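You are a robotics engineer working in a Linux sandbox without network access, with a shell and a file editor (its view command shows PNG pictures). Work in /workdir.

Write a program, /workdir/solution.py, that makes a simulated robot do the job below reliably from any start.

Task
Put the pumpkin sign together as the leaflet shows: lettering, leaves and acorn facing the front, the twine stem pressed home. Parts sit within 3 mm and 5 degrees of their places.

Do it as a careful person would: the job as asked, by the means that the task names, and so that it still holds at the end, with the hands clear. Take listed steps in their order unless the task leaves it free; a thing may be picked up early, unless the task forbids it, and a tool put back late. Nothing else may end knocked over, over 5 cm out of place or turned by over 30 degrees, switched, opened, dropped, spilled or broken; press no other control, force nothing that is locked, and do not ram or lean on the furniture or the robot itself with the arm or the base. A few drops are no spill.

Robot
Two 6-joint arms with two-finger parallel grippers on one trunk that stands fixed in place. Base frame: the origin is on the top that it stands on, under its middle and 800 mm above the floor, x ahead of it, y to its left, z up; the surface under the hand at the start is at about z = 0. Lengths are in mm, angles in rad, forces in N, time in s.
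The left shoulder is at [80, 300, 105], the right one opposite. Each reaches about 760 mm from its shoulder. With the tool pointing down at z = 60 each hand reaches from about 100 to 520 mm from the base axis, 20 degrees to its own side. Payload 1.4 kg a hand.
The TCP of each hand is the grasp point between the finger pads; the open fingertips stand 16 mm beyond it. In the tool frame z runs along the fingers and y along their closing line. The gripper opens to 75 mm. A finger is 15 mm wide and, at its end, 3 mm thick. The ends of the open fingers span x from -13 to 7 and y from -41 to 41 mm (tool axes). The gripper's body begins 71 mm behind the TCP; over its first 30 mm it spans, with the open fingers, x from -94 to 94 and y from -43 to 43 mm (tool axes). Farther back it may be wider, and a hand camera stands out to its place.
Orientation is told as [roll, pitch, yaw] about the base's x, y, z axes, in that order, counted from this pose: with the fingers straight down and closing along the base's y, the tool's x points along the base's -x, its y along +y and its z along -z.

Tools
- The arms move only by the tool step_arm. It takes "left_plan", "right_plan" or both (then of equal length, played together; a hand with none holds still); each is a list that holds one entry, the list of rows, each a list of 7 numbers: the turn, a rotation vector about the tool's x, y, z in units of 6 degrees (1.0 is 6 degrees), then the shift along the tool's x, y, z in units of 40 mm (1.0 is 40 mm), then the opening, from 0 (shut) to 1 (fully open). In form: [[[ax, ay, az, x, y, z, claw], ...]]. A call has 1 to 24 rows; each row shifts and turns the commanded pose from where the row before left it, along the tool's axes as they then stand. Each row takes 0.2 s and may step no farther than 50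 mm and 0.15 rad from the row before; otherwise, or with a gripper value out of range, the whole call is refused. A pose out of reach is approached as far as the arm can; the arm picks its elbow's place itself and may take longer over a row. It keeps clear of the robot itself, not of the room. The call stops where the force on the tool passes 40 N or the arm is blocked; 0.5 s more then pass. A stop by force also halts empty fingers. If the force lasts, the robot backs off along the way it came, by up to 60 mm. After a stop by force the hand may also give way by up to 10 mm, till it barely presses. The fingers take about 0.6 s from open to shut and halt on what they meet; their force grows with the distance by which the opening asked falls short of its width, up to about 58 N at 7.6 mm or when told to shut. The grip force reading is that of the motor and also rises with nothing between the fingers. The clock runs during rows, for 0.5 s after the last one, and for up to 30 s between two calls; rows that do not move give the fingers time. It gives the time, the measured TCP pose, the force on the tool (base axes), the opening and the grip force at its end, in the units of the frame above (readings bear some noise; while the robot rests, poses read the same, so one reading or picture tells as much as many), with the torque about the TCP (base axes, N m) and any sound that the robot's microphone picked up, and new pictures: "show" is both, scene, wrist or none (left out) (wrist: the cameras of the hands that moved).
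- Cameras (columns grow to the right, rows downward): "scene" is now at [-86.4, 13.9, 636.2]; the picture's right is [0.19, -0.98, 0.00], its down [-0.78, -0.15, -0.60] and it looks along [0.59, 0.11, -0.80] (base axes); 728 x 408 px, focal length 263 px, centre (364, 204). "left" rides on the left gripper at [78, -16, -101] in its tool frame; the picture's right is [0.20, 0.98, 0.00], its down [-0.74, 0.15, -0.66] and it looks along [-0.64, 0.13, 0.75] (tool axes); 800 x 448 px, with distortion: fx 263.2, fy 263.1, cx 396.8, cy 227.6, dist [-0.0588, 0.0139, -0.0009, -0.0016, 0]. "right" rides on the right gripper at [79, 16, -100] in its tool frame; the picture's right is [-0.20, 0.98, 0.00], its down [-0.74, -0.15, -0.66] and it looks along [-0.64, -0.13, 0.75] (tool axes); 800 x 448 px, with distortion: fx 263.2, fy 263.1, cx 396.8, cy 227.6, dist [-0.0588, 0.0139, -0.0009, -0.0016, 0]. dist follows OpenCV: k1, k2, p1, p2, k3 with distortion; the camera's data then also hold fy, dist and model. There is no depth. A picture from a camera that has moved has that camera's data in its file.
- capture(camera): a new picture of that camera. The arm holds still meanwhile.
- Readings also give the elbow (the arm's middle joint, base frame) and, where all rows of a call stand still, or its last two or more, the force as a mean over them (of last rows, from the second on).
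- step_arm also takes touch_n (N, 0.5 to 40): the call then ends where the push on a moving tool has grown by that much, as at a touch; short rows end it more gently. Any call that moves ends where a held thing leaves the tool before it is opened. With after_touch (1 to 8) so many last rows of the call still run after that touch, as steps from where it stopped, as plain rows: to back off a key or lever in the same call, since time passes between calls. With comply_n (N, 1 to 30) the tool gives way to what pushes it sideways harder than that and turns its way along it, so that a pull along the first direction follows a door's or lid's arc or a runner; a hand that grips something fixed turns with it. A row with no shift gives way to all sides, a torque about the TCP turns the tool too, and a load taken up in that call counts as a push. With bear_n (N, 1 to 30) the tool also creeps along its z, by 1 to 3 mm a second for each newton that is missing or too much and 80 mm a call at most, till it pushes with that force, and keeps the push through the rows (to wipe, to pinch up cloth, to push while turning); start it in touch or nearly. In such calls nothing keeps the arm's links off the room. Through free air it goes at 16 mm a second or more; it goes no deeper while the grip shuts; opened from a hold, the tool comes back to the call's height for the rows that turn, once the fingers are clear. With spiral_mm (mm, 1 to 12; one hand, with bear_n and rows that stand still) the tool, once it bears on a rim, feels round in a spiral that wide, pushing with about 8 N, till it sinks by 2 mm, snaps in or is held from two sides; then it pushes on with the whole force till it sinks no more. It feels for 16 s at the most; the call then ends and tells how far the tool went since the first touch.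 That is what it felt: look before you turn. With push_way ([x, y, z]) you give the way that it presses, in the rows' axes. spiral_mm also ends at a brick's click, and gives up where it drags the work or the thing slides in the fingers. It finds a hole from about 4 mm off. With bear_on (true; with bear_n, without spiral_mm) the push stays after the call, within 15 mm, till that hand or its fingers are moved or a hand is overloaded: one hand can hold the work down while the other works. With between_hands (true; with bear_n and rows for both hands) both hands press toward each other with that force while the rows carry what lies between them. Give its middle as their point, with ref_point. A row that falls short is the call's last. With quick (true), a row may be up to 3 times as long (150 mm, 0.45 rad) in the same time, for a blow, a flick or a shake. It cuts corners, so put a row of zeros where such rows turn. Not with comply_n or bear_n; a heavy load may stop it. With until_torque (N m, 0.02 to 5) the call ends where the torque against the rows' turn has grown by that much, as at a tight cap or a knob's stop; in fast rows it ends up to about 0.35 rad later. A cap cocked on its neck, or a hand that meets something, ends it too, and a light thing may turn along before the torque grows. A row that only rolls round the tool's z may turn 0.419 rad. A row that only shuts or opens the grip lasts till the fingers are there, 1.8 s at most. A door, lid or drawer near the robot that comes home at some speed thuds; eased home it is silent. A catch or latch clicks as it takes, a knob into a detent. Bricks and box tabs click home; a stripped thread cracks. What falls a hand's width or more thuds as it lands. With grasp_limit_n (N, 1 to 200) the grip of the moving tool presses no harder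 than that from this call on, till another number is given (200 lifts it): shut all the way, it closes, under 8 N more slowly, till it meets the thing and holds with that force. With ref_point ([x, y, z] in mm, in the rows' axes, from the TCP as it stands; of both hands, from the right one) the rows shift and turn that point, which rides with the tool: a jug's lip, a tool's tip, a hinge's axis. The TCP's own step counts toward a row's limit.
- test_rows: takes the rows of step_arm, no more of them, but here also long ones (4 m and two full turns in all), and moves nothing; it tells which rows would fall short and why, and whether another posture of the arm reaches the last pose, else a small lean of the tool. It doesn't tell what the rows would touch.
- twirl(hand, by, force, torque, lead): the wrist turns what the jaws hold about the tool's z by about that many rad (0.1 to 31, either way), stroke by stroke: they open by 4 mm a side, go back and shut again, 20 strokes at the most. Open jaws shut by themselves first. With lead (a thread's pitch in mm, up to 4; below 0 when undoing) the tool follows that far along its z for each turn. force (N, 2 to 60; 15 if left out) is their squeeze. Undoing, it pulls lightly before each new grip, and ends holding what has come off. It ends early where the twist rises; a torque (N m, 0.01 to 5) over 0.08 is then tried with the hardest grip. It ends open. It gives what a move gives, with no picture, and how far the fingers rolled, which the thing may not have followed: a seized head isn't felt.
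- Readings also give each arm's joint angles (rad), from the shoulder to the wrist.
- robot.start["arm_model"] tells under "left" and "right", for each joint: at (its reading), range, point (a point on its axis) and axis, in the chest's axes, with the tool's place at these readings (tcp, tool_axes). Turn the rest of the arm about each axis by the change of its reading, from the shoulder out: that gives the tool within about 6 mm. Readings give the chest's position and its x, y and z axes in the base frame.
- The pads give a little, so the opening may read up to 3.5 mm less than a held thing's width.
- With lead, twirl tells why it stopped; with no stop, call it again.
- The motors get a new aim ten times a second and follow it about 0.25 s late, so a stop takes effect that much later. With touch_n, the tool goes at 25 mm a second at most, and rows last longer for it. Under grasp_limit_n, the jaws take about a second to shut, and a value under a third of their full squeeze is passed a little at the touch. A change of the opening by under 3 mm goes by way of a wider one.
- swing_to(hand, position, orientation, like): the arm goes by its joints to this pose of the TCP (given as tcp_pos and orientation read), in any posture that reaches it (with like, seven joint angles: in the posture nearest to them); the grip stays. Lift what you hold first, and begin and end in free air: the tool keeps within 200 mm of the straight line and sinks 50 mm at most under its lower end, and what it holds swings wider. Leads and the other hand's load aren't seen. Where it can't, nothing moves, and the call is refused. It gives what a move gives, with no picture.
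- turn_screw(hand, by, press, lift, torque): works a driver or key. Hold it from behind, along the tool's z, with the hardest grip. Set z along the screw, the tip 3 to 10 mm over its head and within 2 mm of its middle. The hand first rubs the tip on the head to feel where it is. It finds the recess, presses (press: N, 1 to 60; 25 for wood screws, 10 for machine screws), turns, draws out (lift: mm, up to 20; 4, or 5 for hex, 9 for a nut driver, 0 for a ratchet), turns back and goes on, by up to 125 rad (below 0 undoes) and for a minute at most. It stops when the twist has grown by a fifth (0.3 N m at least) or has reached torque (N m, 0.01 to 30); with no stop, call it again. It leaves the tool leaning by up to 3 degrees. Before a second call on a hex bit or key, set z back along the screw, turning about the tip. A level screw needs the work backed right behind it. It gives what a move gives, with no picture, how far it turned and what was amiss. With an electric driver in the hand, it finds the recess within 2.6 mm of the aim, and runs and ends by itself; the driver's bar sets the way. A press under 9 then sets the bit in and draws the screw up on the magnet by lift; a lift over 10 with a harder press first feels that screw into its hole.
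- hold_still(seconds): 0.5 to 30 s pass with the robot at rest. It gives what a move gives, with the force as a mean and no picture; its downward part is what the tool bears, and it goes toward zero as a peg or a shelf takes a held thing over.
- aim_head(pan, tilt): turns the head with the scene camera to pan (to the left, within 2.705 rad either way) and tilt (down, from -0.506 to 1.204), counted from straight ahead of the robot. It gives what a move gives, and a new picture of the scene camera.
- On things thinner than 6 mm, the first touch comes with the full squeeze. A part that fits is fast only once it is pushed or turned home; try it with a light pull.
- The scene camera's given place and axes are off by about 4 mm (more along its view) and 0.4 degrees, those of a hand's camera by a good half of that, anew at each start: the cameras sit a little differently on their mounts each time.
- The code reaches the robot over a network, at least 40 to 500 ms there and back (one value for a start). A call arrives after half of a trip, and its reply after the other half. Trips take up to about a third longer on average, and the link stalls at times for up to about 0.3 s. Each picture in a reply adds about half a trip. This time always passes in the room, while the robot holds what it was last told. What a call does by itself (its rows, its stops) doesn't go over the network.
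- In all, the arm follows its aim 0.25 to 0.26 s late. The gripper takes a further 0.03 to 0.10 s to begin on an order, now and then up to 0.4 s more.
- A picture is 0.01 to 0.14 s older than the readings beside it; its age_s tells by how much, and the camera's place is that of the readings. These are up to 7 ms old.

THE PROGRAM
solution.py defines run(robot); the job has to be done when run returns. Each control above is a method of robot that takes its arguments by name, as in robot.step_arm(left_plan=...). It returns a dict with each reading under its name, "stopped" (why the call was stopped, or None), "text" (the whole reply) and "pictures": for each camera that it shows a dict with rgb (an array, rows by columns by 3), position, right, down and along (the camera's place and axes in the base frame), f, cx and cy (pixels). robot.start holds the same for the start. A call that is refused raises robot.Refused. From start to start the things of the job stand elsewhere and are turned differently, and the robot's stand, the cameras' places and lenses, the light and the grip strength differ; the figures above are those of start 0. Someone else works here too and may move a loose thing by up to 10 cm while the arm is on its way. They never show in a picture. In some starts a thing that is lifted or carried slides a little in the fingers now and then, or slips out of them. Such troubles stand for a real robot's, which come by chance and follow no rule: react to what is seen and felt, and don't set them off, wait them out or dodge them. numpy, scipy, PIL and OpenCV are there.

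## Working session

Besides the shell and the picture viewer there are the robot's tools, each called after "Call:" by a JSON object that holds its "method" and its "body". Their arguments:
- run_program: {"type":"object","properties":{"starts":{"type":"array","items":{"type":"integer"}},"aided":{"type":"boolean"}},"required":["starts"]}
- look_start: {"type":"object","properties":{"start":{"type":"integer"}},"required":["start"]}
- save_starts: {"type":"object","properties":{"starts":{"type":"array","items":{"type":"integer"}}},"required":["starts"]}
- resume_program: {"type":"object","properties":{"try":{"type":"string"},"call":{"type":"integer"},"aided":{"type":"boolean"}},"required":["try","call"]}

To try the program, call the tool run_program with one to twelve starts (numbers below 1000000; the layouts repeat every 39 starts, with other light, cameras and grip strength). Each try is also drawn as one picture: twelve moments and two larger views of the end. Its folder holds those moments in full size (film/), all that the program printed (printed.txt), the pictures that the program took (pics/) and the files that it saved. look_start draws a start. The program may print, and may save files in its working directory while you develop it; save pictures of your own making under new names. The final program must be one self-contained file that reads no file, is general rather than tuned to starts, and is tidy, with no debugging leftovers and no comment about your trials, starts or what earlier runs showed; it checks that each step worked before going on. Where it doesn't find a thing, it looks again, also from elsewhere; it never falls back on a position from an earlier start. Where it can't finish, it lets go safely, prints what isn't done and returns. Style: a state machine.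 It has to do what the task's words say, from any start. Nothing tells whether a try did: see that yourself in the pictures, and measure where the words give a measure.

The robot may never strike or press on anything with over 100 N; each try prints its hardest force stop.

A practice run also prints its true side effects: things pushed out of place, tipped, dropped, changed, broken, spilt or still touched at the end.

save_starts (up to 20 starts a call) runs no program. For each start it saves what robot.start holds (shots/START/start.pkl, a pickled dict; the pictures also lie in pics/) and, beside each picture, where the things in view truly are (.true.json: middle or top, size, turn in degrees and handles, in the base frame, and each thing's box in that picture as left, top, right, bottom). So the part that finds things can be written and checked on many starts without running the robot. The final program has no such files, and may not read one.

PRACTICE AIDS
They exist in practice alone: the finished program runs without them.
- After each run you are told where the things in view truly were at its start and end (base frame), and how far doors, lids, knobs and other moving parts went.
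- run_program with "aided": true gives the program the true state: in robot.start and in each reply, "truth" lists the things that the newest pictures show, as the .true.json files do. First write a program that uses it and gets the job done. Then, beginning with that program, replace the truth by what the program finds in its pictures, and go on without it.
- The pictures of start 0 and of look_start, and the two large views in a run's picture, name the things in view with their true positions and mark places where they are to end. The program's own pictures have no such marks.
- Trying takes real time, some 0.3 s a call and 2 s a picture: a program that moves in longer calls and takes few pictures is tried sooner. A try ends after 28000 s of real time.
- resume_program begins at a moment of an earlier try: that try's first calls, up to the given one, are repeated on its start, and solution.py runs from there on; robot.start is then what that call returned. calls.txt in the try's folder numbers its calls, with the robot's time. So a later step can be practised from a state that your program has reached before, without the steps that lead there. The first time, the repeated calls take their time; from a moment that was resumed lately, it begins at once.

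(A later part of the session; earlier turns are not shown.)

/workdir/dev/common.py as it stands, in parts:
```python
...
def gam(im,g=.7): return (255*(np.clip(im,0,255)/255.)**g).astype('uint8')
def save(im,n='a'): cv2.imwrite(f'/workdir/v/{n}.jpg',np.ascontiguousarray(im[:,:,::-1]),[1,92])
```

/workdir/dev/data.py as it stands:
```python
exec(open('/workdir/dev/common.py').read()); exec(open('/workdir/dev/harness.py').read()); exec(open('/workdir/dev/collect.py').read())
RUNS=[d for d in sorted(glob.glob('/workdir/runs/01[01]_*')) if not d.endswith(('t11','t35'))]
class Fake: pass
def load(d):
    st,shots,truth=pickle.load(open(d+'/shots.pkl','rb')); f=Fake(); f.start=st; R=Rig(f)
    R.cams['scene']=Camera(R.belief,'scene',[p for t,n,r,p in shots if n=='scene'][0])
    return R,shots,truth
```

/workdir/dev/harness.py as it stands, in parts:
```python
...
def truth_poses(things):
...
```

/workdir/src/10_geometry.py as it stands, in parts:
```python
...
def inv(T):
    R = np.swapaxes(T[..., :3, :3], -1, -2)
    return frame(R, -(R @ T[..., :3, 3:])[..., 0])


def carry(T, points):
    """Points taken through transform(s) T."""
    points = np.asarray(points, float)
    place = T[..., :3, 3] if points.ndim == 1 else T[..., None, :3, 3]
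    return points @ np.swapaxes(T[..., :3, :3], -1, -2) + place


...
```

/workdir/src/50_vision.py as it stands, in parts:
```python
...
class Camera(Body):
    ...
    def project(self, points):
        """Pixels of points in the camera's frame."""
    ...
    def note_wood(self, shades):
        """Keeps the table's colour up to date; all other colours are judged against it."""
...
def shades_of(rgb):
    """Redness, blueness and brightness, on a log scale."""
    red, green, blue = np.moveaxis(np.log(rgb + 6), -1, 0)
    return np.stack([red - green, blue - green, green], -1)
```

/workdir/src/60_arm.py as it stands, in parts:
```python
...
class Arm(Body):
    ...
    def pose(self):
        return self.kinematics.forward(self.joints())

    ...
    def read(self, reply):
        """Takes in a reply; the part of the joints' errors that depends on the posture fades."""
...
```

View /workdir/v/a.jpg

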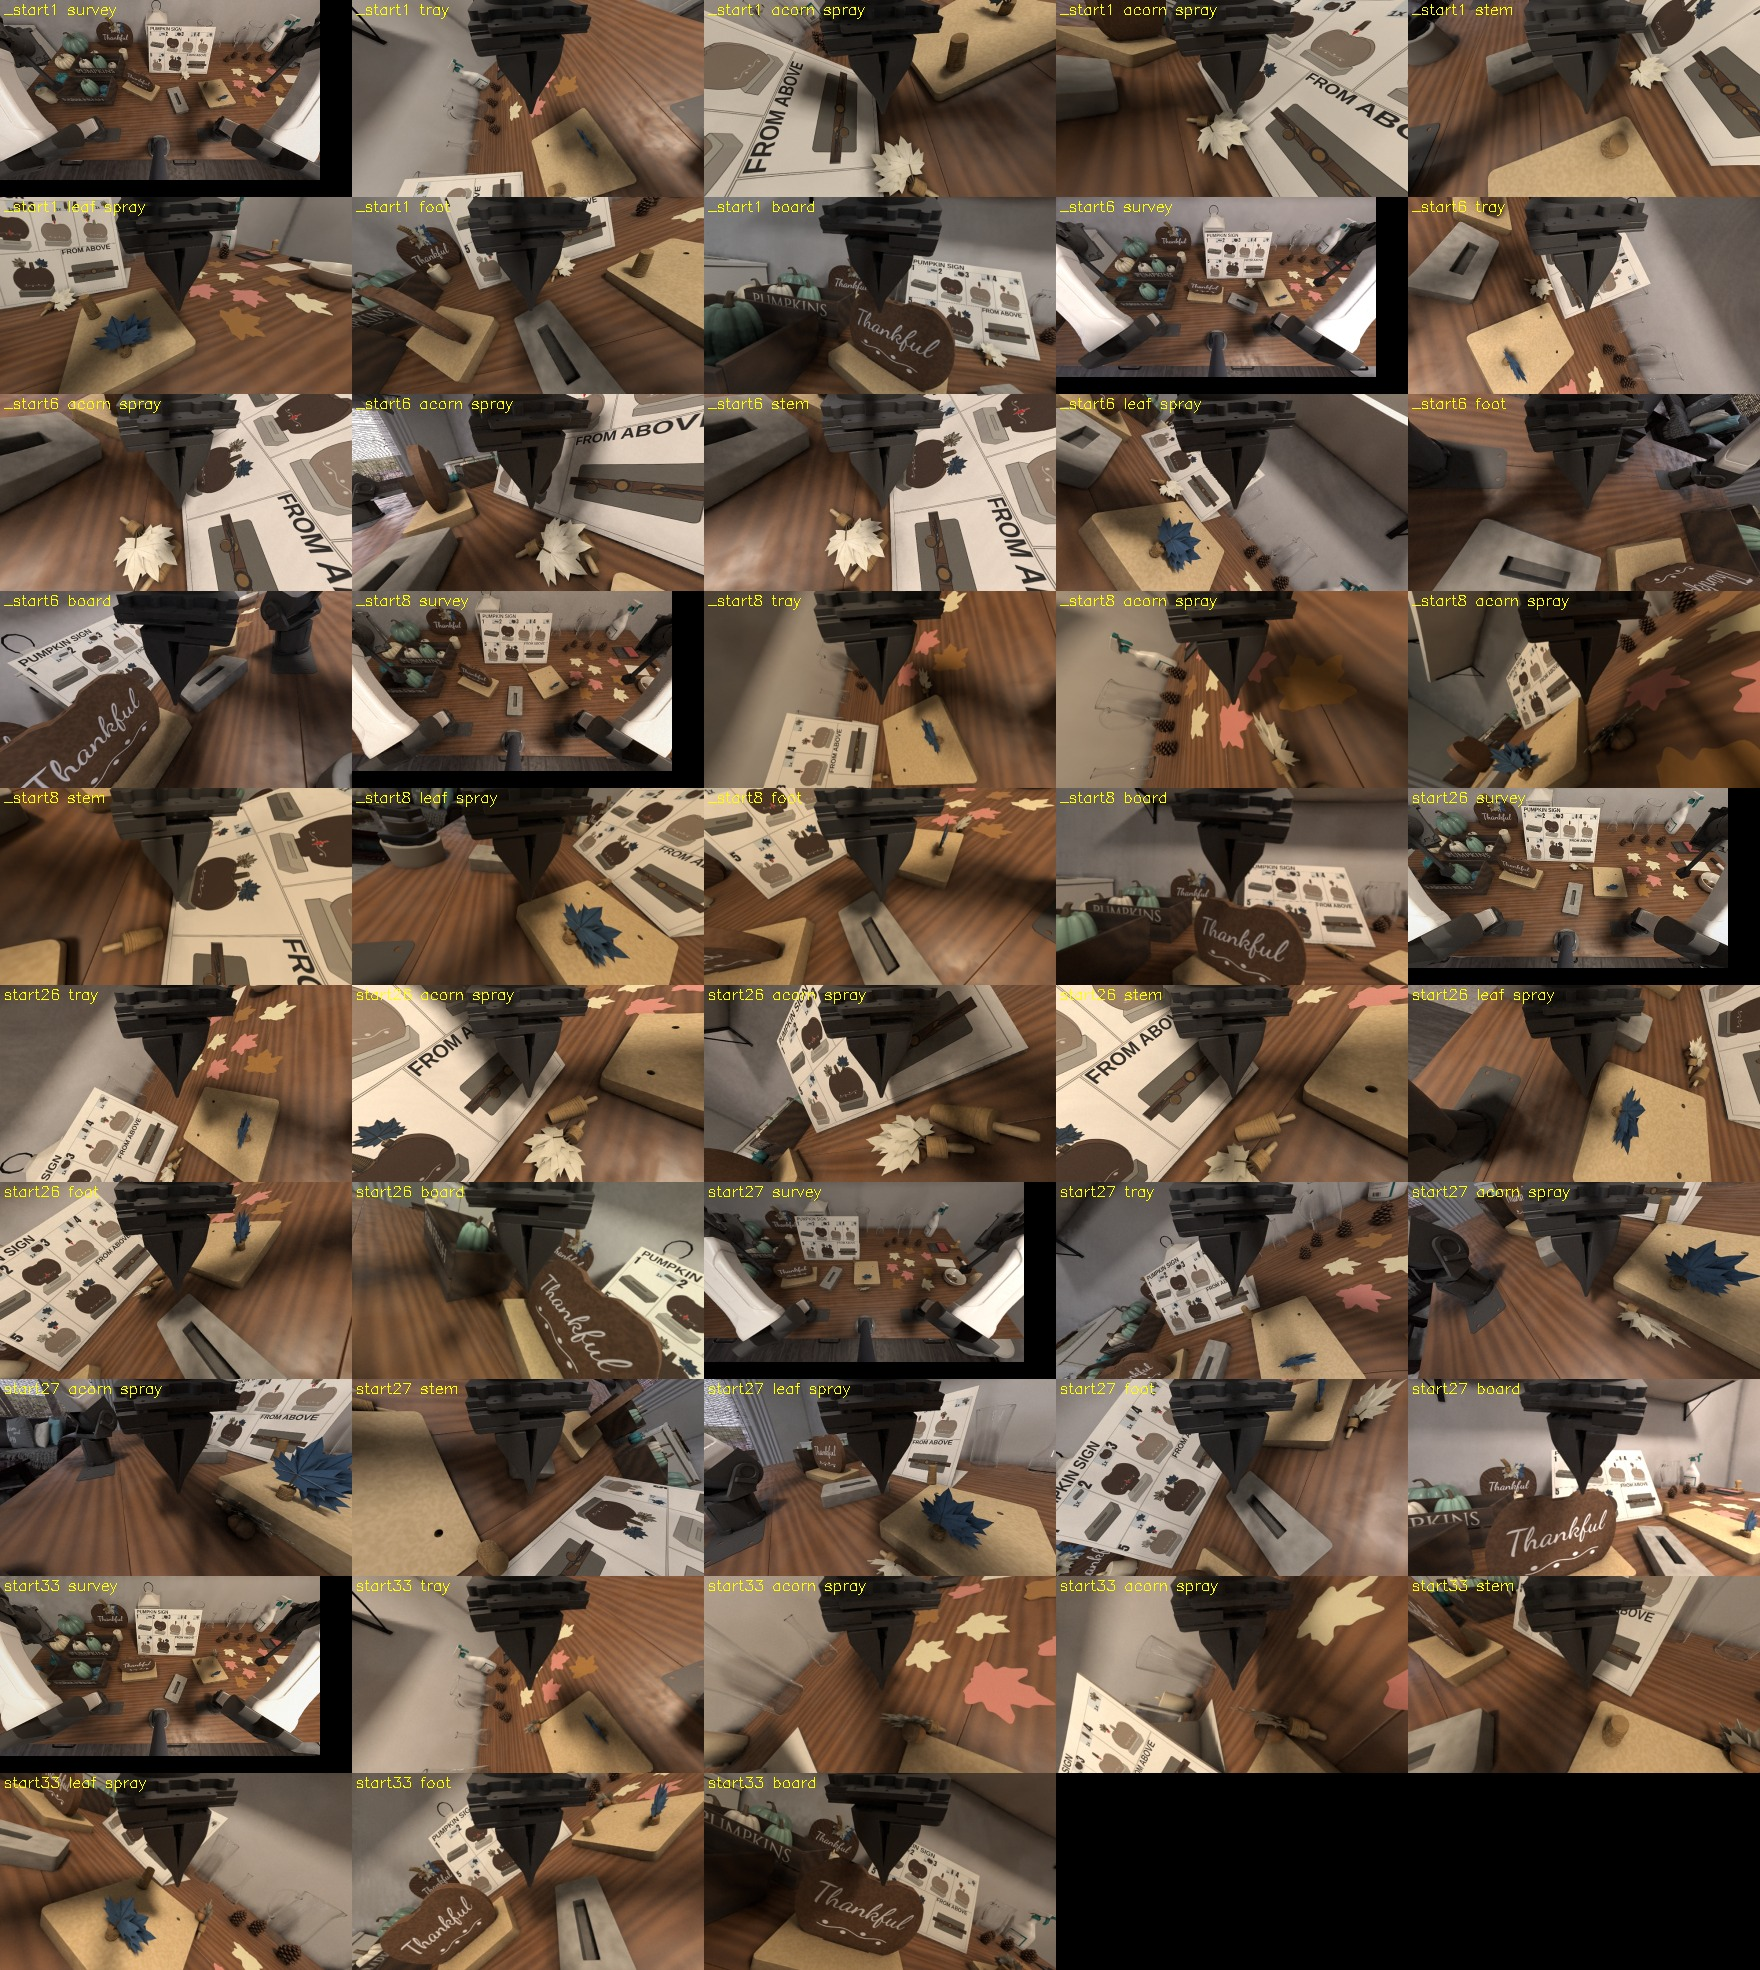

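```bash
cd /workdir; sed -i 's/np.log(rgb + 6)/np.log(rgb + 2)/' src/50_vision.py; cat > dev/c2.py <<'E'
exec(open('/workdir/dev/data.py').read())
ims=[]
want={('t26','acorn spray',1),('rt6','acorn spray',0),('t33','acorn spray',1),('rt8','acorn spray',1),('t33','leaf spray',0),('t27','stem',0)}
for d in RUNS:
    R,shots,truth=load(d); P=truth_poses(truth.values()); cnt={}
    for tag,n,r,p in shots:
        for a in R.arms: a.read(r)
        c=R.cams[n]; S=shades_of(cv2.GaussianBlur(p['rgb'].astype('f4'),(0,0),.8)); c.note_wood(S)
        k=cnt.get(tag,0); cnt[tag]=k+1
        if (d[-3:],tag,k) in want or (n=='scene' and d[-3:] in('t33','t20')):
            D=S-c.wood; v=np.clip(np.dstack([200+D[...,0]*500,128+(D[...,0]+D[...,1])*-400,90+D[...,1]*450]),0,255).astype('u1'); im=gam(p['rgb'])
            if n=='scene': f=lambda i:cv2.resize(i[90:240,300:600],(450,225))
            else:
                u=c.project(carry(inv(c.pose())@P[tag],R.things[tag].shape.middle)); x=int(np.clip(u[0]-225,0,350)); f=lambda i:i[:225,x:x+450][::-1,::-1]
            ims+=[f(im),f(v)]
save(grid_(ims,4))
E
python3 dev/c2.py
```

```text
(no output)
```

View /workdir/v/a.jpg

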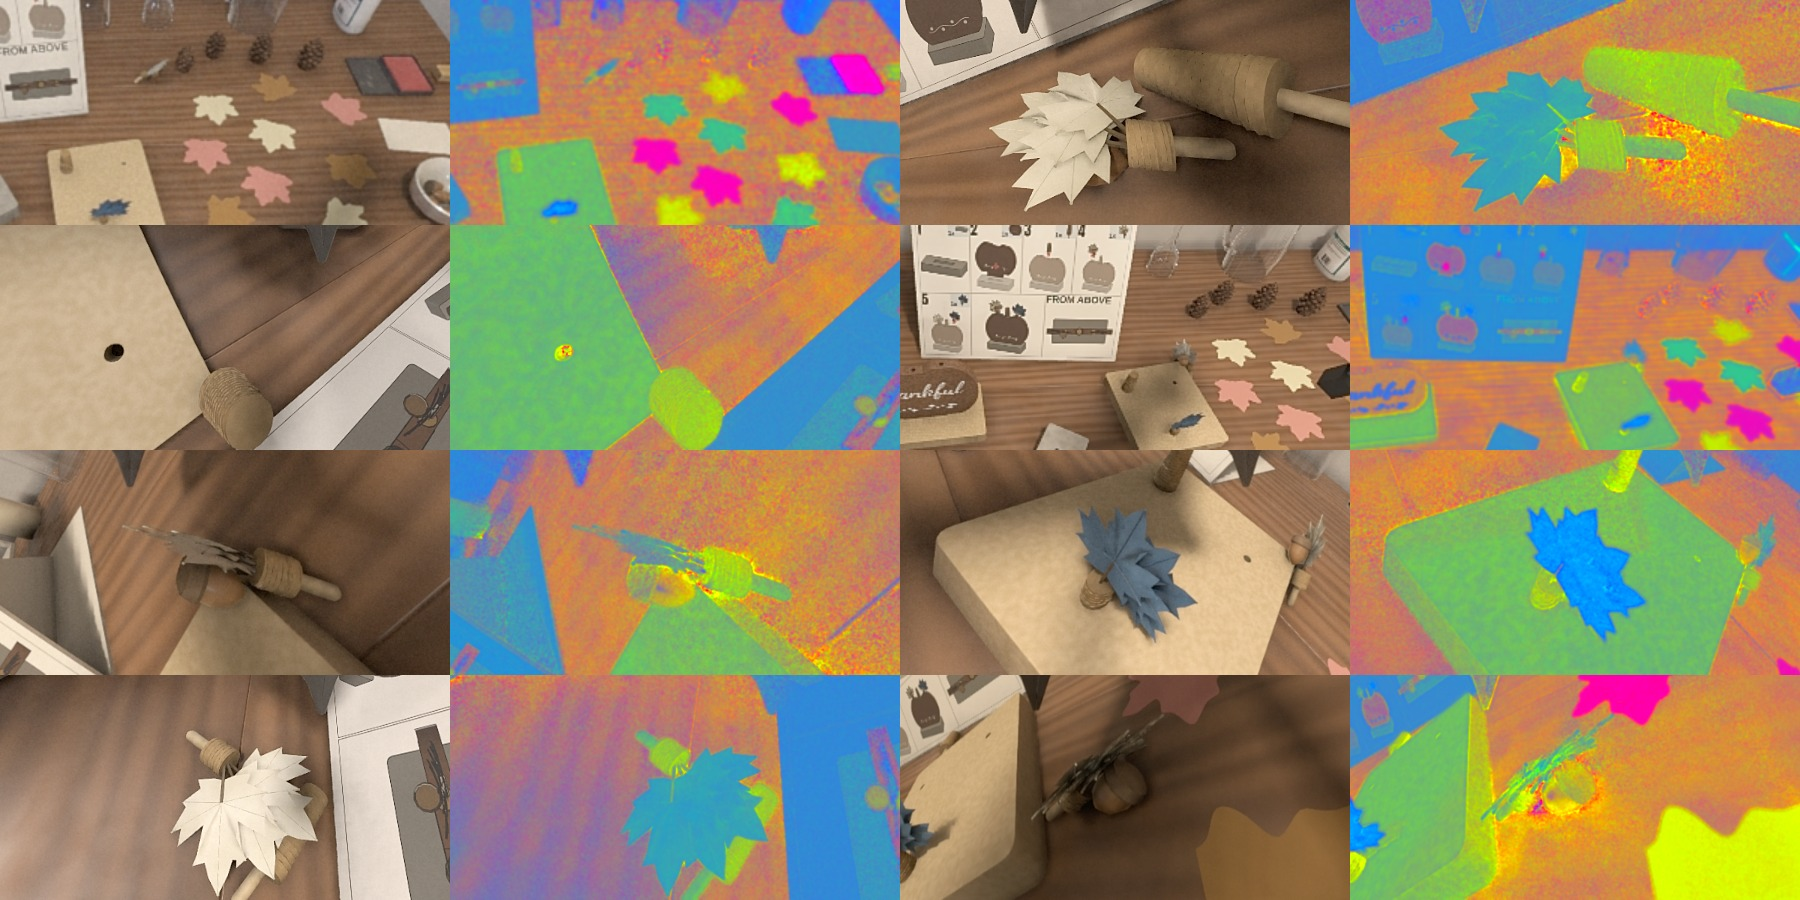

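```bash
cd /workdir && wc -l src/* dev/*.py && cat src/00_head* src/10_geometry* src/20_mesh*
```

```text
    6 src/00_head.py
  178 src/10_geometry.py
   84 src/20_mesh.py
  106 src/30_shapes.py
  101 src/40_belief.py
   51 src/50_vision.py
  135 src/60_arm.py
  124 src/70_room.py
   13 dev/c1.py
   16 dev/c2.py
   42 dev/collect.py
   18 dev/common.py
    7 dev/data.py
   46 dev/errfit.py
   25 dev/ex1.py
   19 dev/ex2.py
   19 dev/ex3.py
   21 dev/ex4.py
   18 dev/ex5.py
   12 dev/f1.py
    7 dev/f2.py
   15 dev/g1.py
   12 dev/g2.py
   46 dev/g3.py
   32 dev/g4.py
   25 dev/harness.py
  127 dev/kin0.py
   81 dev/sfm.py
   73 dev/shapefit.py
    9 dev/shotsheet.py
   14 dev/simlift.py
    7 dev/t1.py
   15 dev/t2.py
   20 dev/t3.py
   28 dev/t4.py
   28 dev/t5.py
   38 dev/t6.py
 1618 total
import math

import cv2
import numpy as np
from scipy.linalg import block_diag
from scipy.spatial.transform import Rotation


# ---------------------------------------------------------------- geometry

X, Y, Z = np.eye(3)
FINGERS_DOWN = np.diag([-1.0, 1.0, -1.0])


def unit(v):
    v = np.asarray(v, float)
    return v / (np.linalg.norm(v, axis=-1, keepdims=True) + 1e-12)


def rot(vector):
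    """Rotation matrices of rotation vectors."""
    return Rotation.from_rotvec(np.array(vector, float)).as_matrix()


def rotvec(R):
    return Rotation.from_matrix(R).as_rotvec()


def spin(axis, angle):
    """Rotations about a coordinate axis (0, 1 or 2), for an array of angles."""
    angle = np.asarray(angle, float)
    i, j = (axis + 1) % 3, (axis + 2) % 3
    R = np.zeros(angle.shape + (3, 3))
    R[..., axis, axis] = 1
    R[..., i, i] = R[..., j, j] = np.cos(angle)
    R[..., j, i] = np.sin(angle)
    R[..., i, j] = -np.sin(angle)
    return R


def frame(R=np.eye(3), p=(0, 0, 0)):
    """Homogeneous transform(s) from rotation(s) and position(s)."""
    R, p = np.asarray(R, float), np.asarray(p, float)
    T = np.zeros(np.broadcast_shapes(R.shape[:-2], p.shape[:-1]) + (4, 4))
    T[..., :3, :3], T[..., :3, 3], T[..., 3, 3] = R, p, 1
    return T


def shift(x=0.0, y=0.0, z=0.0):
    return frame(p=(x, y, z))


def turned(axis, angle):
    return frame(spin(axis, angle))


def upright(x, y, z, yaw):
    return frame(spin(2, yaw), np.stack(np.broadcast_arrays(x, y, z), -1))


def inv(T):
    R = np.swapaxes(T[..., :3, :3], -1, -2)
    return frame(R, -(R @ T[..., :3, 3:])[..., 0])


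def carry(T, points):
    """Points taken through transform(s) T."""
    points = np.asarray(points, float)
    place = T[..., :3, 3] if points.ndim == 1 else T[..., None, :3, 3]
    return points @ np.swapaxes(T[..., :3, :3], -1, -2) + place


def nudge(d):
    """The transform(s) of a small step: three shifts, then a rotation vector."""
    d = np.asarray(d, float)
    return frame(rot(d[..., 3:]), d[..., :3])


def step_between(A, B):
    """The step d for which A @ nudge(d) is B."""
    D = inv(A) @ B
    return np.r_[D[:3, 3], rotvec(D[:3, :3])]


def adjoint(T):
    """Takes a small step in T's own axes to the same step in its parent's axes."""
    R = T[:3, :3]
    return np.block([[R, np.cross(T[:3, 3], R.T).T], [np.zeros((3, 3)), R]])


def blend(A, B, count):
    """Poses on the straight way from A (left out) to B."""
    d = step_between(A, B)
    return np.array([A @ nudge(d * t) for t in np.arange(1, count + 1) / count])


def yaw_of(T):
    return math.atan2(T[1, 0], T[0, 0])


def wrap(angle):
    return (angle + math.pi) % (2 * math.pi) - math.pi


def angle_between(a, b):
    return np.arccos(np.clip(np.sum(unit(a) * unit(b), -1), -1, 1))


def grid(*axes):
    """All combinations of the values, as one flat array for each axis."""
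    return [a.ravel() for a in np.meshgrid(*axes, indexing="ij")]


class Kinematics:
    """One arm: turret, shoulder, elbow, wrist pitch, wrist yaw and roll."""

    def __init__(self, model, chest):
        joints = [0, 1, 3, 4, 5, 6]
        point = np.array(model["point"])[joints] + chest
        at = np.array(model["at"])[joints]
        tcp, axes = np.array(model["tcp"]) + chest, np.array(model["tool_axes"])
        self.base = np.r_[point[0, :2], point[1, 2]]
        self.offset = np.linalg.norm((point[1] - point[0])[:2])
        self.upper = np.linalg.norm(point[2] - point[1])
        self.fore = np.linalg.norm(point[3] - point[2])
        self.crook = at[1] + at[2] - math.acos((point[3] - point[2])[2] / self.fore)
        knuckle = point[5] + axes[2] * ((point[4] - point[5]) @ axes[2])
        self.hand = axes @ (tcp - knuckle)
        self.link = np.linalg.norm(knuckle - point[3])
        limits = np.array(model["range"])[joints]
        limits[0] = -2.4, 2.4
        limits[4] -= math.pi / 2
        self.low, self.high = limits.T

    def chain(self, q):
        """Tool pose(s), the joints' places and their axes."""
        q = np.asarray(q, float)
        turret = spin(2, q[..., 0])

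        def leaning(angle):
            return np.sin(angle)[..., None] * turret[..., 0] + np.cos(angle)[..., None] * Z

        shoulder = self.base + self.offset * turret[..., 0]
        elbow = shoulder + self.upper * leaning(q[..., 1])
        wrist = elbow + self.fore * leaning(q[..., 1] + q[..., 2] - self.crook)
        pitched = turret @ spin(1, q[..., 1:4].sum(-1))
        knuckle = wrist + self.link * pitched[..., 2]
        R = pitched @ spin(0, q[..., 4]) @ spin(2, q[..., 5])
        zero = 0 * shoulder
        places = np.stack([zero + self.base, shoulder, elbow, wrist, knuckle, knuckle], -2)
        axes = np.stack([zero + Z] + [turret[..., 1]] * 3 + [pitched[..., 0], R[..., 2]], -2)
        return frame(R, knuckle + R @ self.hand), places, axes

    def forward(self, q):
        return self.chain(q)[0]

    def jacobian(self, q):
        """The tool's step, in its own axes, for each joint's turn."""
        T, places, axes = self.chain(q)
        R = T[:3, :3]
        return np.c_[np.cross(axes, T[:3, 3] - places) @ R, axes @ R].T

    def inverse(self, T):
        """Joint angles for pose(s) T; a pose too far away gives a stretched elbow."""
        R = T[..., :3, :3]
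        knuckle = T[..., :3, 3] - R @ self.hand - self.base
        turret = np.arctan2(knuckle[..., 1], knuckle[..., 0])
        local = spin(2, -turret) @ R
        pitch = np.arctan2(local[..., 0, 2], local[..., 2, 2]) % (2 * math.pi)
        side = -np.arcsin(np.clip(local[..., 1, 2], -1, 1))
        roll = np.arctan2(local[..., 1, 0], local[..., 1, 1])
        out = np.hypot(knuckle[..., 0], knuckle[..., 1]) - self.offset - self.link * np.sin(pitch)
        up = knuckle[..., 2] - self.link * np.cos(pitch)
        bend = np.arccos(np.clip((out ** 2 + up ** 2 - self.upper ** 2 - self.fore ** 2)
                                 / (2 * self.upper * self.fore), -1, 1))
        lean = np.arctan2(out, up) - np.arctan2(self.fore * np.sin(bend),
                                                self.upper + self.fore * np.cos(bend))
        elbow = bend + self.crook
        return np.stack([turret, lean, elbow, pitch - lean - elbow, side, roll], -1)

    def slack(self, q):
        """How far the posture is from the nearest joint limit or the stretched elbow."""
        ends = np.minimum(q - self.low, self.high - q).min(-1)
        return np.minimum(ends, q[..., 2] - self.crook - 0.2)


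# ---------------------------------------------------------------- meshes

class Mesh:
    """A surface made of lofts: (material, rings), each ring a closed row of points."""

    def __init__(self, *lofts):
        corners, materials = [], []
        for material, rings in lofts:
            rings = np.asarray(rings, float)
            a, d = rings[:-1], rings[1:]
            b, c = np.roll(a, -1, 1), np.roll(d, -1, 1)
            triangles = np.r_[np.stack([a, b, c], 2), np.stack([a, c, d], 2)].reshape(-1, 3, 3)
            corners.append(triangles)
            materials.append(np.full(len(triangles), material))
        corners, materials = np.concatenate(corners), np.concatenate(materials)
        normals = np.cross(corners[:, 1] - corners[:, 0], corners[:, 2] - corners[:, 0])
        real = np.linalg.norm(normals, axis=1) > 1e-6
        self.corners, self.materials, self.normals = corners[real], materials[real], unit(normals[real])
        self.points, index = np.unique(self.corners.reshape(-1, 3).round(4) + 0.0, axis=0, return_inverse=True)
        sides = {}
        for face, (i, j, k) in enumerate(index.reshape(-1, 3)):
            for a, b in ((i, j), (j, k), (k, i)):
                sides.setdefault((min(a, b), max(a, b)), []).append(face)
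        self.ends = self.points[np.array(list(sides))]
        self.faces = np.array([(faces[0], faces[-1]) for faces in sides.values()])
        self.middle = (self.points.min(0) + self.points.max(0)) / 2
        self.radius = np.linalg.norm(self.points - self.middle, axis=1).max()

    def edges(self, eye, spacing):
        """Points on the outline and creases as seen from eye, about spacing (rad) apart.

        Gives their places, their directions, their faces and which lie on the outline.
        """
        facing = np.sum(self.normals * (eye - self.corners[:, 0]), 1) > 0
        first, second = self.faces.T
        outline = (facing[first] != facing[second]) | (first == second)
        sharp = np.sum(self.normals[first] * self.normals[second], 1) < 0.6
        drawn = np.nonzero(outline | (sharp & facing[first]))[0]
        a, b = self.ends[drawn, 0], self.ends[drawn, 1]
        span = angle_between(a - eye, b - eye) + 1e-9
        total = np.cumsum(span)
        marks = np.arange(min(spacing, total[-1]) / 2, total[-1], spacing)
        k = np.searchsorted(total, marks)
        places = b[k] + (a - b)[k] * ((total[k] - marks) / span[k])[:, None]
        face = np.where(facing[first], first, second)[drawn[k]]
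        return places, unit(b - a)[k], face, outline[drawn[k]]


def hidden(points, corners, margin=0.6):
    """Which points lie behind a triangle; all in a camera's frame."""
    if not len(points) or not len(corners):
        return np.zeros(len(points), bool)
    a, b, c = corners[:, 0], corners[:, 1], corners[:, 2]
    dual = np.stack([np.cross(b, c), np.cross(c, a), np.cross(a, b)])
    dual /= (np.sum(dual[0] * a, 1) + 1e-9)[:, None]
    weights = (points - margin * unit(points)).astype(np.float32) @ dual.transpose(0, 2, 1).astype(np.float32)
    return ((weights.min(0) > 0) & (weights.sum(0) > 1)).any(1)


def rounded(length, width, radius, z):
    """A ring: a rectangle with rounded corners, at height z."""
    turn = np.add.outer(np.arange(4), np.linspace(0, 1, 4)).ravel() * math.pi / 2
    signs = np.repeat([[1, 1], [-1, 1], [-1, -1], [1, -1]], 4, 0)
    flat = signs * (np.array([length, width]) / 2 - radius) + radius * np.c_[np.cos(turn), np.sin(turn)]
    return np.c_[flat, np.full(16, z)]


def lathe(profile, place=(0, 0, 0), sides=18):
    """Rings of a body of revolution about z, from (radius, height) pairs."""
    turn = np.arange(sides) * 2 * math.pi / sides
    return np.array([np.c_[r * np.cos(turn), r * np.sin(turn), np.full(sides, z)] for r, z in profile]) + place


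def capped(*rings):
    """The rings with both ends closed."""
    return [0 * rings[0] + rings[0].mean(0), *rings, 0 * rings[-1] + rings[-1].mean(0)]


def slab(length, width, radius, height, bevel=0.0):
    top = [rounded(length, width, radius, height - bevel),
           rounded(length - 2 * bevel, width - 2 * bevel, radius - bevel, height)]
    return capped(rounded(length, width, radius, 0), *top)
```

```bash
cd /workdir && cat src/30_shapes* src/40_belief* src/50_vision*
```

```text
# ---------------------------------------------------------------- the kit and the gripper

GREY, TAN, BROWN, TWINE, BLUE, CREAM, PAPER, PLAIN = range(8)
PEG = 18.0
TAB = 20.0
FOOT_TOP, REST_TOP, TRAY_TOP = 32.0, 27.0, 25.0
STEM_TOP = 46.0
HOLES = {"stem": (0.0, 0.0, 152.0), "acorn spray": (-46.0, 0.0, 160.0), "leaf spray": (46.0, 0.0, 160.0)}
LEAFLET_LEAN = 0.35


class Shape(Mesh):
    """A mesh with boxes (lowest and highest corner) that stand in for it as an obstacle."""

    def __init__(self, boxes, *lofts):
        super().__init__(*lofts)
        low, high = np.array(boxes, float).transpose(1, 0, 2)
        self.boxes, self.halves = frame(p=(low + high) / 2), (high - low) / 2
        share = np.linspace(0, 1, 12)[:, None, None]
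        dots = (self.ends[:, 0] * share + self.ends[:, 1] * (1 - share)).reshape(-1, 3)
        dots = dots[np.argsort(-np.linalg.norm(dots - self.middle, axis=1))]
        self.dots = dots[np.unique(np.floor(dots * 4 / self.radius), axis=0, return_index=True)[1]]


def block(material, length, width, radius, height):
    box = (-length / 2, -width / 2, 0), (length / 2, width / 2, height)
    return Shape([box], (material, slab(length, width, radius, height, 0.3)))


def foot_shape():
    rings = slab(170, 78, 5.4, FOOT_TOP, 0.6)[:-1]
    rings += [rounded(82, 19.1, 0, FOOT_TOP), rounded(82, 19.1, 0, 10), rounded(0, 0, 0, 10)]
    return Shape([((-85, -39, 0), (85, 39, FOOT_TOP))], (GREY, rings))


def board_shape():
    """The pumpkin, lettered towards -y, with its origin under the tab."""
    half = np.array([(40, 0), (40, TAB), (69.5, TAB), (81.2, 28.7), (91, 42.2), (97.6, 56.2), (101.7, 71.3),
                     (103.2, 87.4), (102.2, 101.7), (99, 116.3), (93.3, 130.2), (84.6, 143.5), (72.9, 154.3),
                     (62, 160), (28.7, 160), (22.8, 157.3), (14.9, 152)])
    x, z = np.r_[half, half[::-1] * [-1, 1]].T
    back, front = np.c_[x, 0 * x + 9, z], np.c_[x, 0 * x - 9, z]
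    boxes = [((-62, -9, TAB), (62, 9, 160)), ((-88, -9, TAB), (88, 9, 150)), ((-103, -9, 35), (103, 9, 130))]
    holes = [(PLAIN, lathe([(3.57, 0.1), (0, 0.1)], place, 12)) for place in HOLES.values()]
    return Shape(boxes, (BROWN, capped(back, front)), *holes)


def peg():
    return PLAIN, lathe([(0, -PEG), (2, -PEG), (3, 1 - PEG), (3, 0)], sides=12)


def stem_shape():
    """The twine stem, with its origin where the peg begins."""
    body = lathe([(0, 0), (11.6, 0), (8.65, STEM_TOP), (0, STEM_TOP)])
    return Shape([((-11, -11, 0), (11, 11, STEM_TOP))], (TWINE, body), peg())


def spray_shape(material, side):
    """Three maple leaves that fan out to one side of a collar; the cream ones bear an acorn."""
    half = np.array([(0, -3, 39.1), (4.7, -2, 31.3), (7, -1.4, 25.7), (12.2, -2.2, 26.6), (8.7, -0.4, 9.6),
                     (23, -3.1, 18.1), (21.7, -3, 10.1), (28.2, -4.6, 11.6), (20.6, -2.2, 0.2),
                     (23.4, -3.1, -2.5), (12.8, -0.7, -8.1), (15.2, -1.5, -13.3), (0, 0.5, -11.8)])
    rim = np.r_[half, half[-2:0:-1] * [-1, 1, 1]] @ spin(0, -0.026).T
    lofts = [peg(), (TWINE, lathe([(0, 0), (7.55, 0), (7.55, 14), (0, 14)], sides=14))]
    for angle, scale, stalk, depth in (0.087, 1, 18.1, -1.3), (0.505, 0.96, 18.4, 0.95), (0.939, 0.924, 19, 3.45):
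        leaf = (np.array([0 * rim, rim * scale]) + (0, depth, stalk)) @ spin(1, angle).T
        lofts.append((material, (leaf + (0, 0, 14)) * (side, 1, 1)))
    left, right = sorted((-25 * side, 44 * side))
    boxes = [((-7.5, -7.5, -PEG), (7.5, 7.5, 14)), ((left, -6, 18), (right, 4, 68))]
    if material == CREAM:
        nut = [(0, 13.7), (4, 17.2), (7.9, 21.4), (9.3, 31.4), (10.5, 33.8), (9.4, 39.5), (0, 39.6)]
        lofts.append((PLAIN, lathe(nut, (-2.8, -12.1, 0), 12)))
        boxes.append(((-12, -22, 16), (7, 0, 39)))
    return Shape(boxes, *lofts)


def leaflet_shape():
    """The leaflet's sheet in its own plane, with the stand behind it."""
    rim = np.array([(-210, 0, 0), (210, 0, 0), (210, 0, 281), (-210, 0, 281)], float)
    return Shape([((-210, 0, -30), (210, 90, 281))], (PAPER, [0 * rim + rim.mean(0), rim]))


def finger_shape(side):
    """One finger in the tool's axes, with its pad at y = 0."""
    cuts = [(-62, -97, 2.3, 25), (-54, -97, 2, 24.7), (-30, -45, 2, 14.4), (-11.6, -25.3, 0, 7.2),
            (0, -17.5, 0, 5.1), (12, -7, 0, 3), (15.5, -3.5, 0, 2.4)]
    rings = np.array([[(7.3, inner, z), (7.3, outer, z), (back, min(outer, inner + 12), z), (back, inner, z)]
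                      for z, back, inner, outer in cuts])
    return Mesh((PLAIN, capped(*rings[:, ::side] * (1, side, 1))))


FOOT, BOARD, STEM, LEAFLET = foot_shape(), board_shape(), stem_shape(), leaflet_shape()
ACORN_SPRAY, LEAF_SPRAY = spray_shape(CREAM, -1), spray_shape(BLUE, 1)
REST, TRAY = block(TAN, 220, 120, 7.5, REST_TOP), block(TAN, 170, 190, 7.6, TRAY_TOP)
FINGERS = {side: finger_shape(side) for side in (1, -1)}
PALM = Mesh((PLAIN, np.array(slab(110, 92, 0, 36)) + (-45, 0, -90)))

# Balls (x, y, z, radius) that cover a finger, and the rest of the hand.
FINGER_BALLS = np.array([(5, 1.3, 13.5, 2.3), (-2, 1.3, 13.5, 2.3), (4, 2, 6, 3), (-9, 2, 6, 3), (4, 3, -3, 4),
                         (-16, 3, -3, 4), (2, 4, -14, 6), (-23, 4, -14, 6), (0, 7, -28, 9), (-18, 7, -28, 9),
                         (-36, 7, -28, 9), (-3, 13, -50, 14), (-30, 13, -50, 14), (-58, 11, -48, 14),
                         (-86, 12, -56, 14)])
HAND_BALLS = np.array([(x, y, -74, 21) for x in (-10, -45, -82) for y in (-27, 0, 27)]
                      + [(-44, 0, -105, 36), (-44, 0, -135, 36), (10, 0, -108, 14), (45, 0, -108, 18)], float)


# ---------------------------------------------------------------- what is known, and how well

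def sigmas(shifts, turns):
    """The covariance of a step with these deviations (one number, or one for each axis)."""
    return np.diag(np.r_[shifts * np.ones(3), turns * np.ones(3)] ** 2)


class Belief:
    """A Kalman filter over joint offsets, camera mounts and the things' poses, six unknowns each."""

    def __init__(self):
        self.cov = np.zeros((0, 0))
        self.owners = []

    def reserve(self, cov, correct):
        """Adds six unknowns; correct(step) applies what is learnt about them."""
        self.cov = block_diag(self.cov, cov)
        self.owners.append(correct)
        return slice(len(self.cov) - 6, len(self.cov))

    def rows(self, slot=slice(0, 0)):
        H = np.zeros((6, len(self.cov)))
        H[:, slot] = np.eye(6)[:, :slot.stop - slot.start]
        return H

    def spread(self, H):
        return H @ self.cov @ H.T

    def redefine(self, slot, H, noise):
        """The unknowns in slot become H times all the unknowns, plus noise."""
        F = np.eye(len(self.cov))
        F[slot] = H
        self.cov = F @ self.cov @ F.T
        self.cov[slot, slot] += noise

    def learn(self, H, information, pull):
        """Takes in a measurement of H times the unknowns; pull is information times its value."""
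        shared = self.cov @ H.T
        gain = shared @ np.linalg.inv(np.eye(6) + information @ H @ shared)
        for correct, step in zip(self.owners, (gain @ pull).reshape(-1, 6)):
            correct(step)
        self.cov = self.cov - gain @ information @ shared.T
        self.cov = (self.cov + self.cov.T) / 2


class Body:
    """Something with an uncertain pose, fixed to a parent or, without one, to the table."""

    def __init__(self, belief, parent, local, cov):
        self.belief, self.parent, self.local = belief, parent, local
        self.slot = belief.reserve(cov, self.correct)

    def correct(self, step):
        self.local = self.local @ nudge(step)

    def pose(self):
        return self.parent.pose() @ self.local if self.parent else self.local

    def sway(self):
        """How the pose, in its own axes, depends on the unknowns."""
        own = self.belief.rows(self.slot)
        return own + adjoint(inv(self.local)) @ self.parent.sway() if self.parent else own

    def seen_from(self, other):
        """The pose relative to another body, and how it depends on the unknowns."""
        if other is None:
            return self.pose(), self.sway()
        T = inv(other.pose()) @ self.pose()
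        return T, self.sway() - adjoint(inv(T)) @ other.sway()

    def fix_to(self, parent, cov):
        """From now on it rides with parent; cov is how much it may have moved in the change."""
        self.local, H = self.seen_from(parent)
        self.parent = parent
        self.belief.redefine(self.slot, H, cov)

    def loosen(self, cov):
        self.fix_to(self.parent, cov)

    def restart(self, T, cov, host=None):
        """Forgets the past: it stands at T, in the host's frame if there is one."""
        self.parent, self.local = host, T
        self.belief.redefine(self.slot, self.belief.rows(), cov)
        self.fix_to(None, 0)

    def assume(self, T, cov, host=None):
        """Takes in that it stands at T, in the host's frame if there is one."""
        now, H = self.seen_from(host)
        information = np.linalg.inv(cov)
        self.belief.learn(H, information, information @ step_between(now, T))


class Thing(Body):
    def __init__(self, belief, name, shape):
        super().__init__(belief, None, np.eye(4), sigmas(1, 0.01))
        self.name, self.shape, self.known = name, shape, False

    def middle(self):
        return carry(self.pose(), self.shape.middle)


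# ---------------------------------------------------------------- seeing

CONTRAST = np.array([[0.577, 0.577, 0.577], [1.4, -1.4, 0], [0.8, 0.8, -1.6]], np.float32)


class Camera(Body):
    """A camera on an arm, or on the head."""

    def __init__(self, belief, name, picture, arm=None):
        axes = Rotation.from_matrix(np.c_[picture["right"], picture["down"], picture["along"]])
        T = frame(axes.as_matrix(), picture["position"])
        if arm:
            super().__init__(belief, arm, inv(arm.reading) @ T, sigmas(2.2, 0.003))
        else:
            super().__init__(belief, None, T, sigmas(4, 0.007))
        self.name, self.wood, self.woods = name, np.array([0.45, -0.35, 4.3]), []
        self.focal = np.array([picture["f"], picture.get("fy", picture["f"])])
        self.centre = np.array([picture["cx"], picture["cy"]])
        self.size = np.array(picture["rgb"].shape[1::-1])
        self.distortion = picture.get("dist", (0, 0, 0, 0, 0))

    def project(self, points):
        """Pixels of points in the camera's frame."""
        k1, k2, p1, p2, k3 = self.distortion
        depth = np.maximum(points[..., 2], 1)
        x, y = np.clip(points[..., 0] / depth, -4, 4), np.clip(points[..., 1] / depth, -4, 4)
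        r = x * x + y * y
        scale = 1 + r * (k1 + r * (k2 + r * k3)) + 2 * p1 * y + 2 * p2 * x
        return np.stack([x * scale + p2 * r, y * scale + p1 * r], -1) * self.focal + self.centre

    def shows(self, points, border=6):
        pixels = self.project(points)
        return (points[..., 2] > 25) & np.all((pixels > border) & (pixels < self.size - border), -1)

    def note_wood(self, shades):
        """Keeps the table's colour up to date; all other colours are judged against it."""
        x, y = grid(np.arange(100, 600, 6), np.arange(-650, 650, 6))
        points = carry(inv(self.pose()), np.c_[x, y, 0 * x])
        pixels = self.project(points[self.shows(points)]).astype(int)
        found = shades[pixels[:, 1], pixels[:, 0]]
        self.woods.append(found[(found[:, 0] - found[:, 1] > 0.5) & (found[:, 0] > 0.25) & (found[:, 2] > 3.4)])
        if sum(map(len, self.woods)) > 50:
            self.wood = np.median(np.concatenate(self.woods), 0)


def shades_of(rgb):
    """Redness, blueness and brightness, on a log scale."""
    red, green, blue = np.moveaxis(np.log(rgb + 2), -1, 0)
    return np.stack([red - green, blue - green, green], -1)
```

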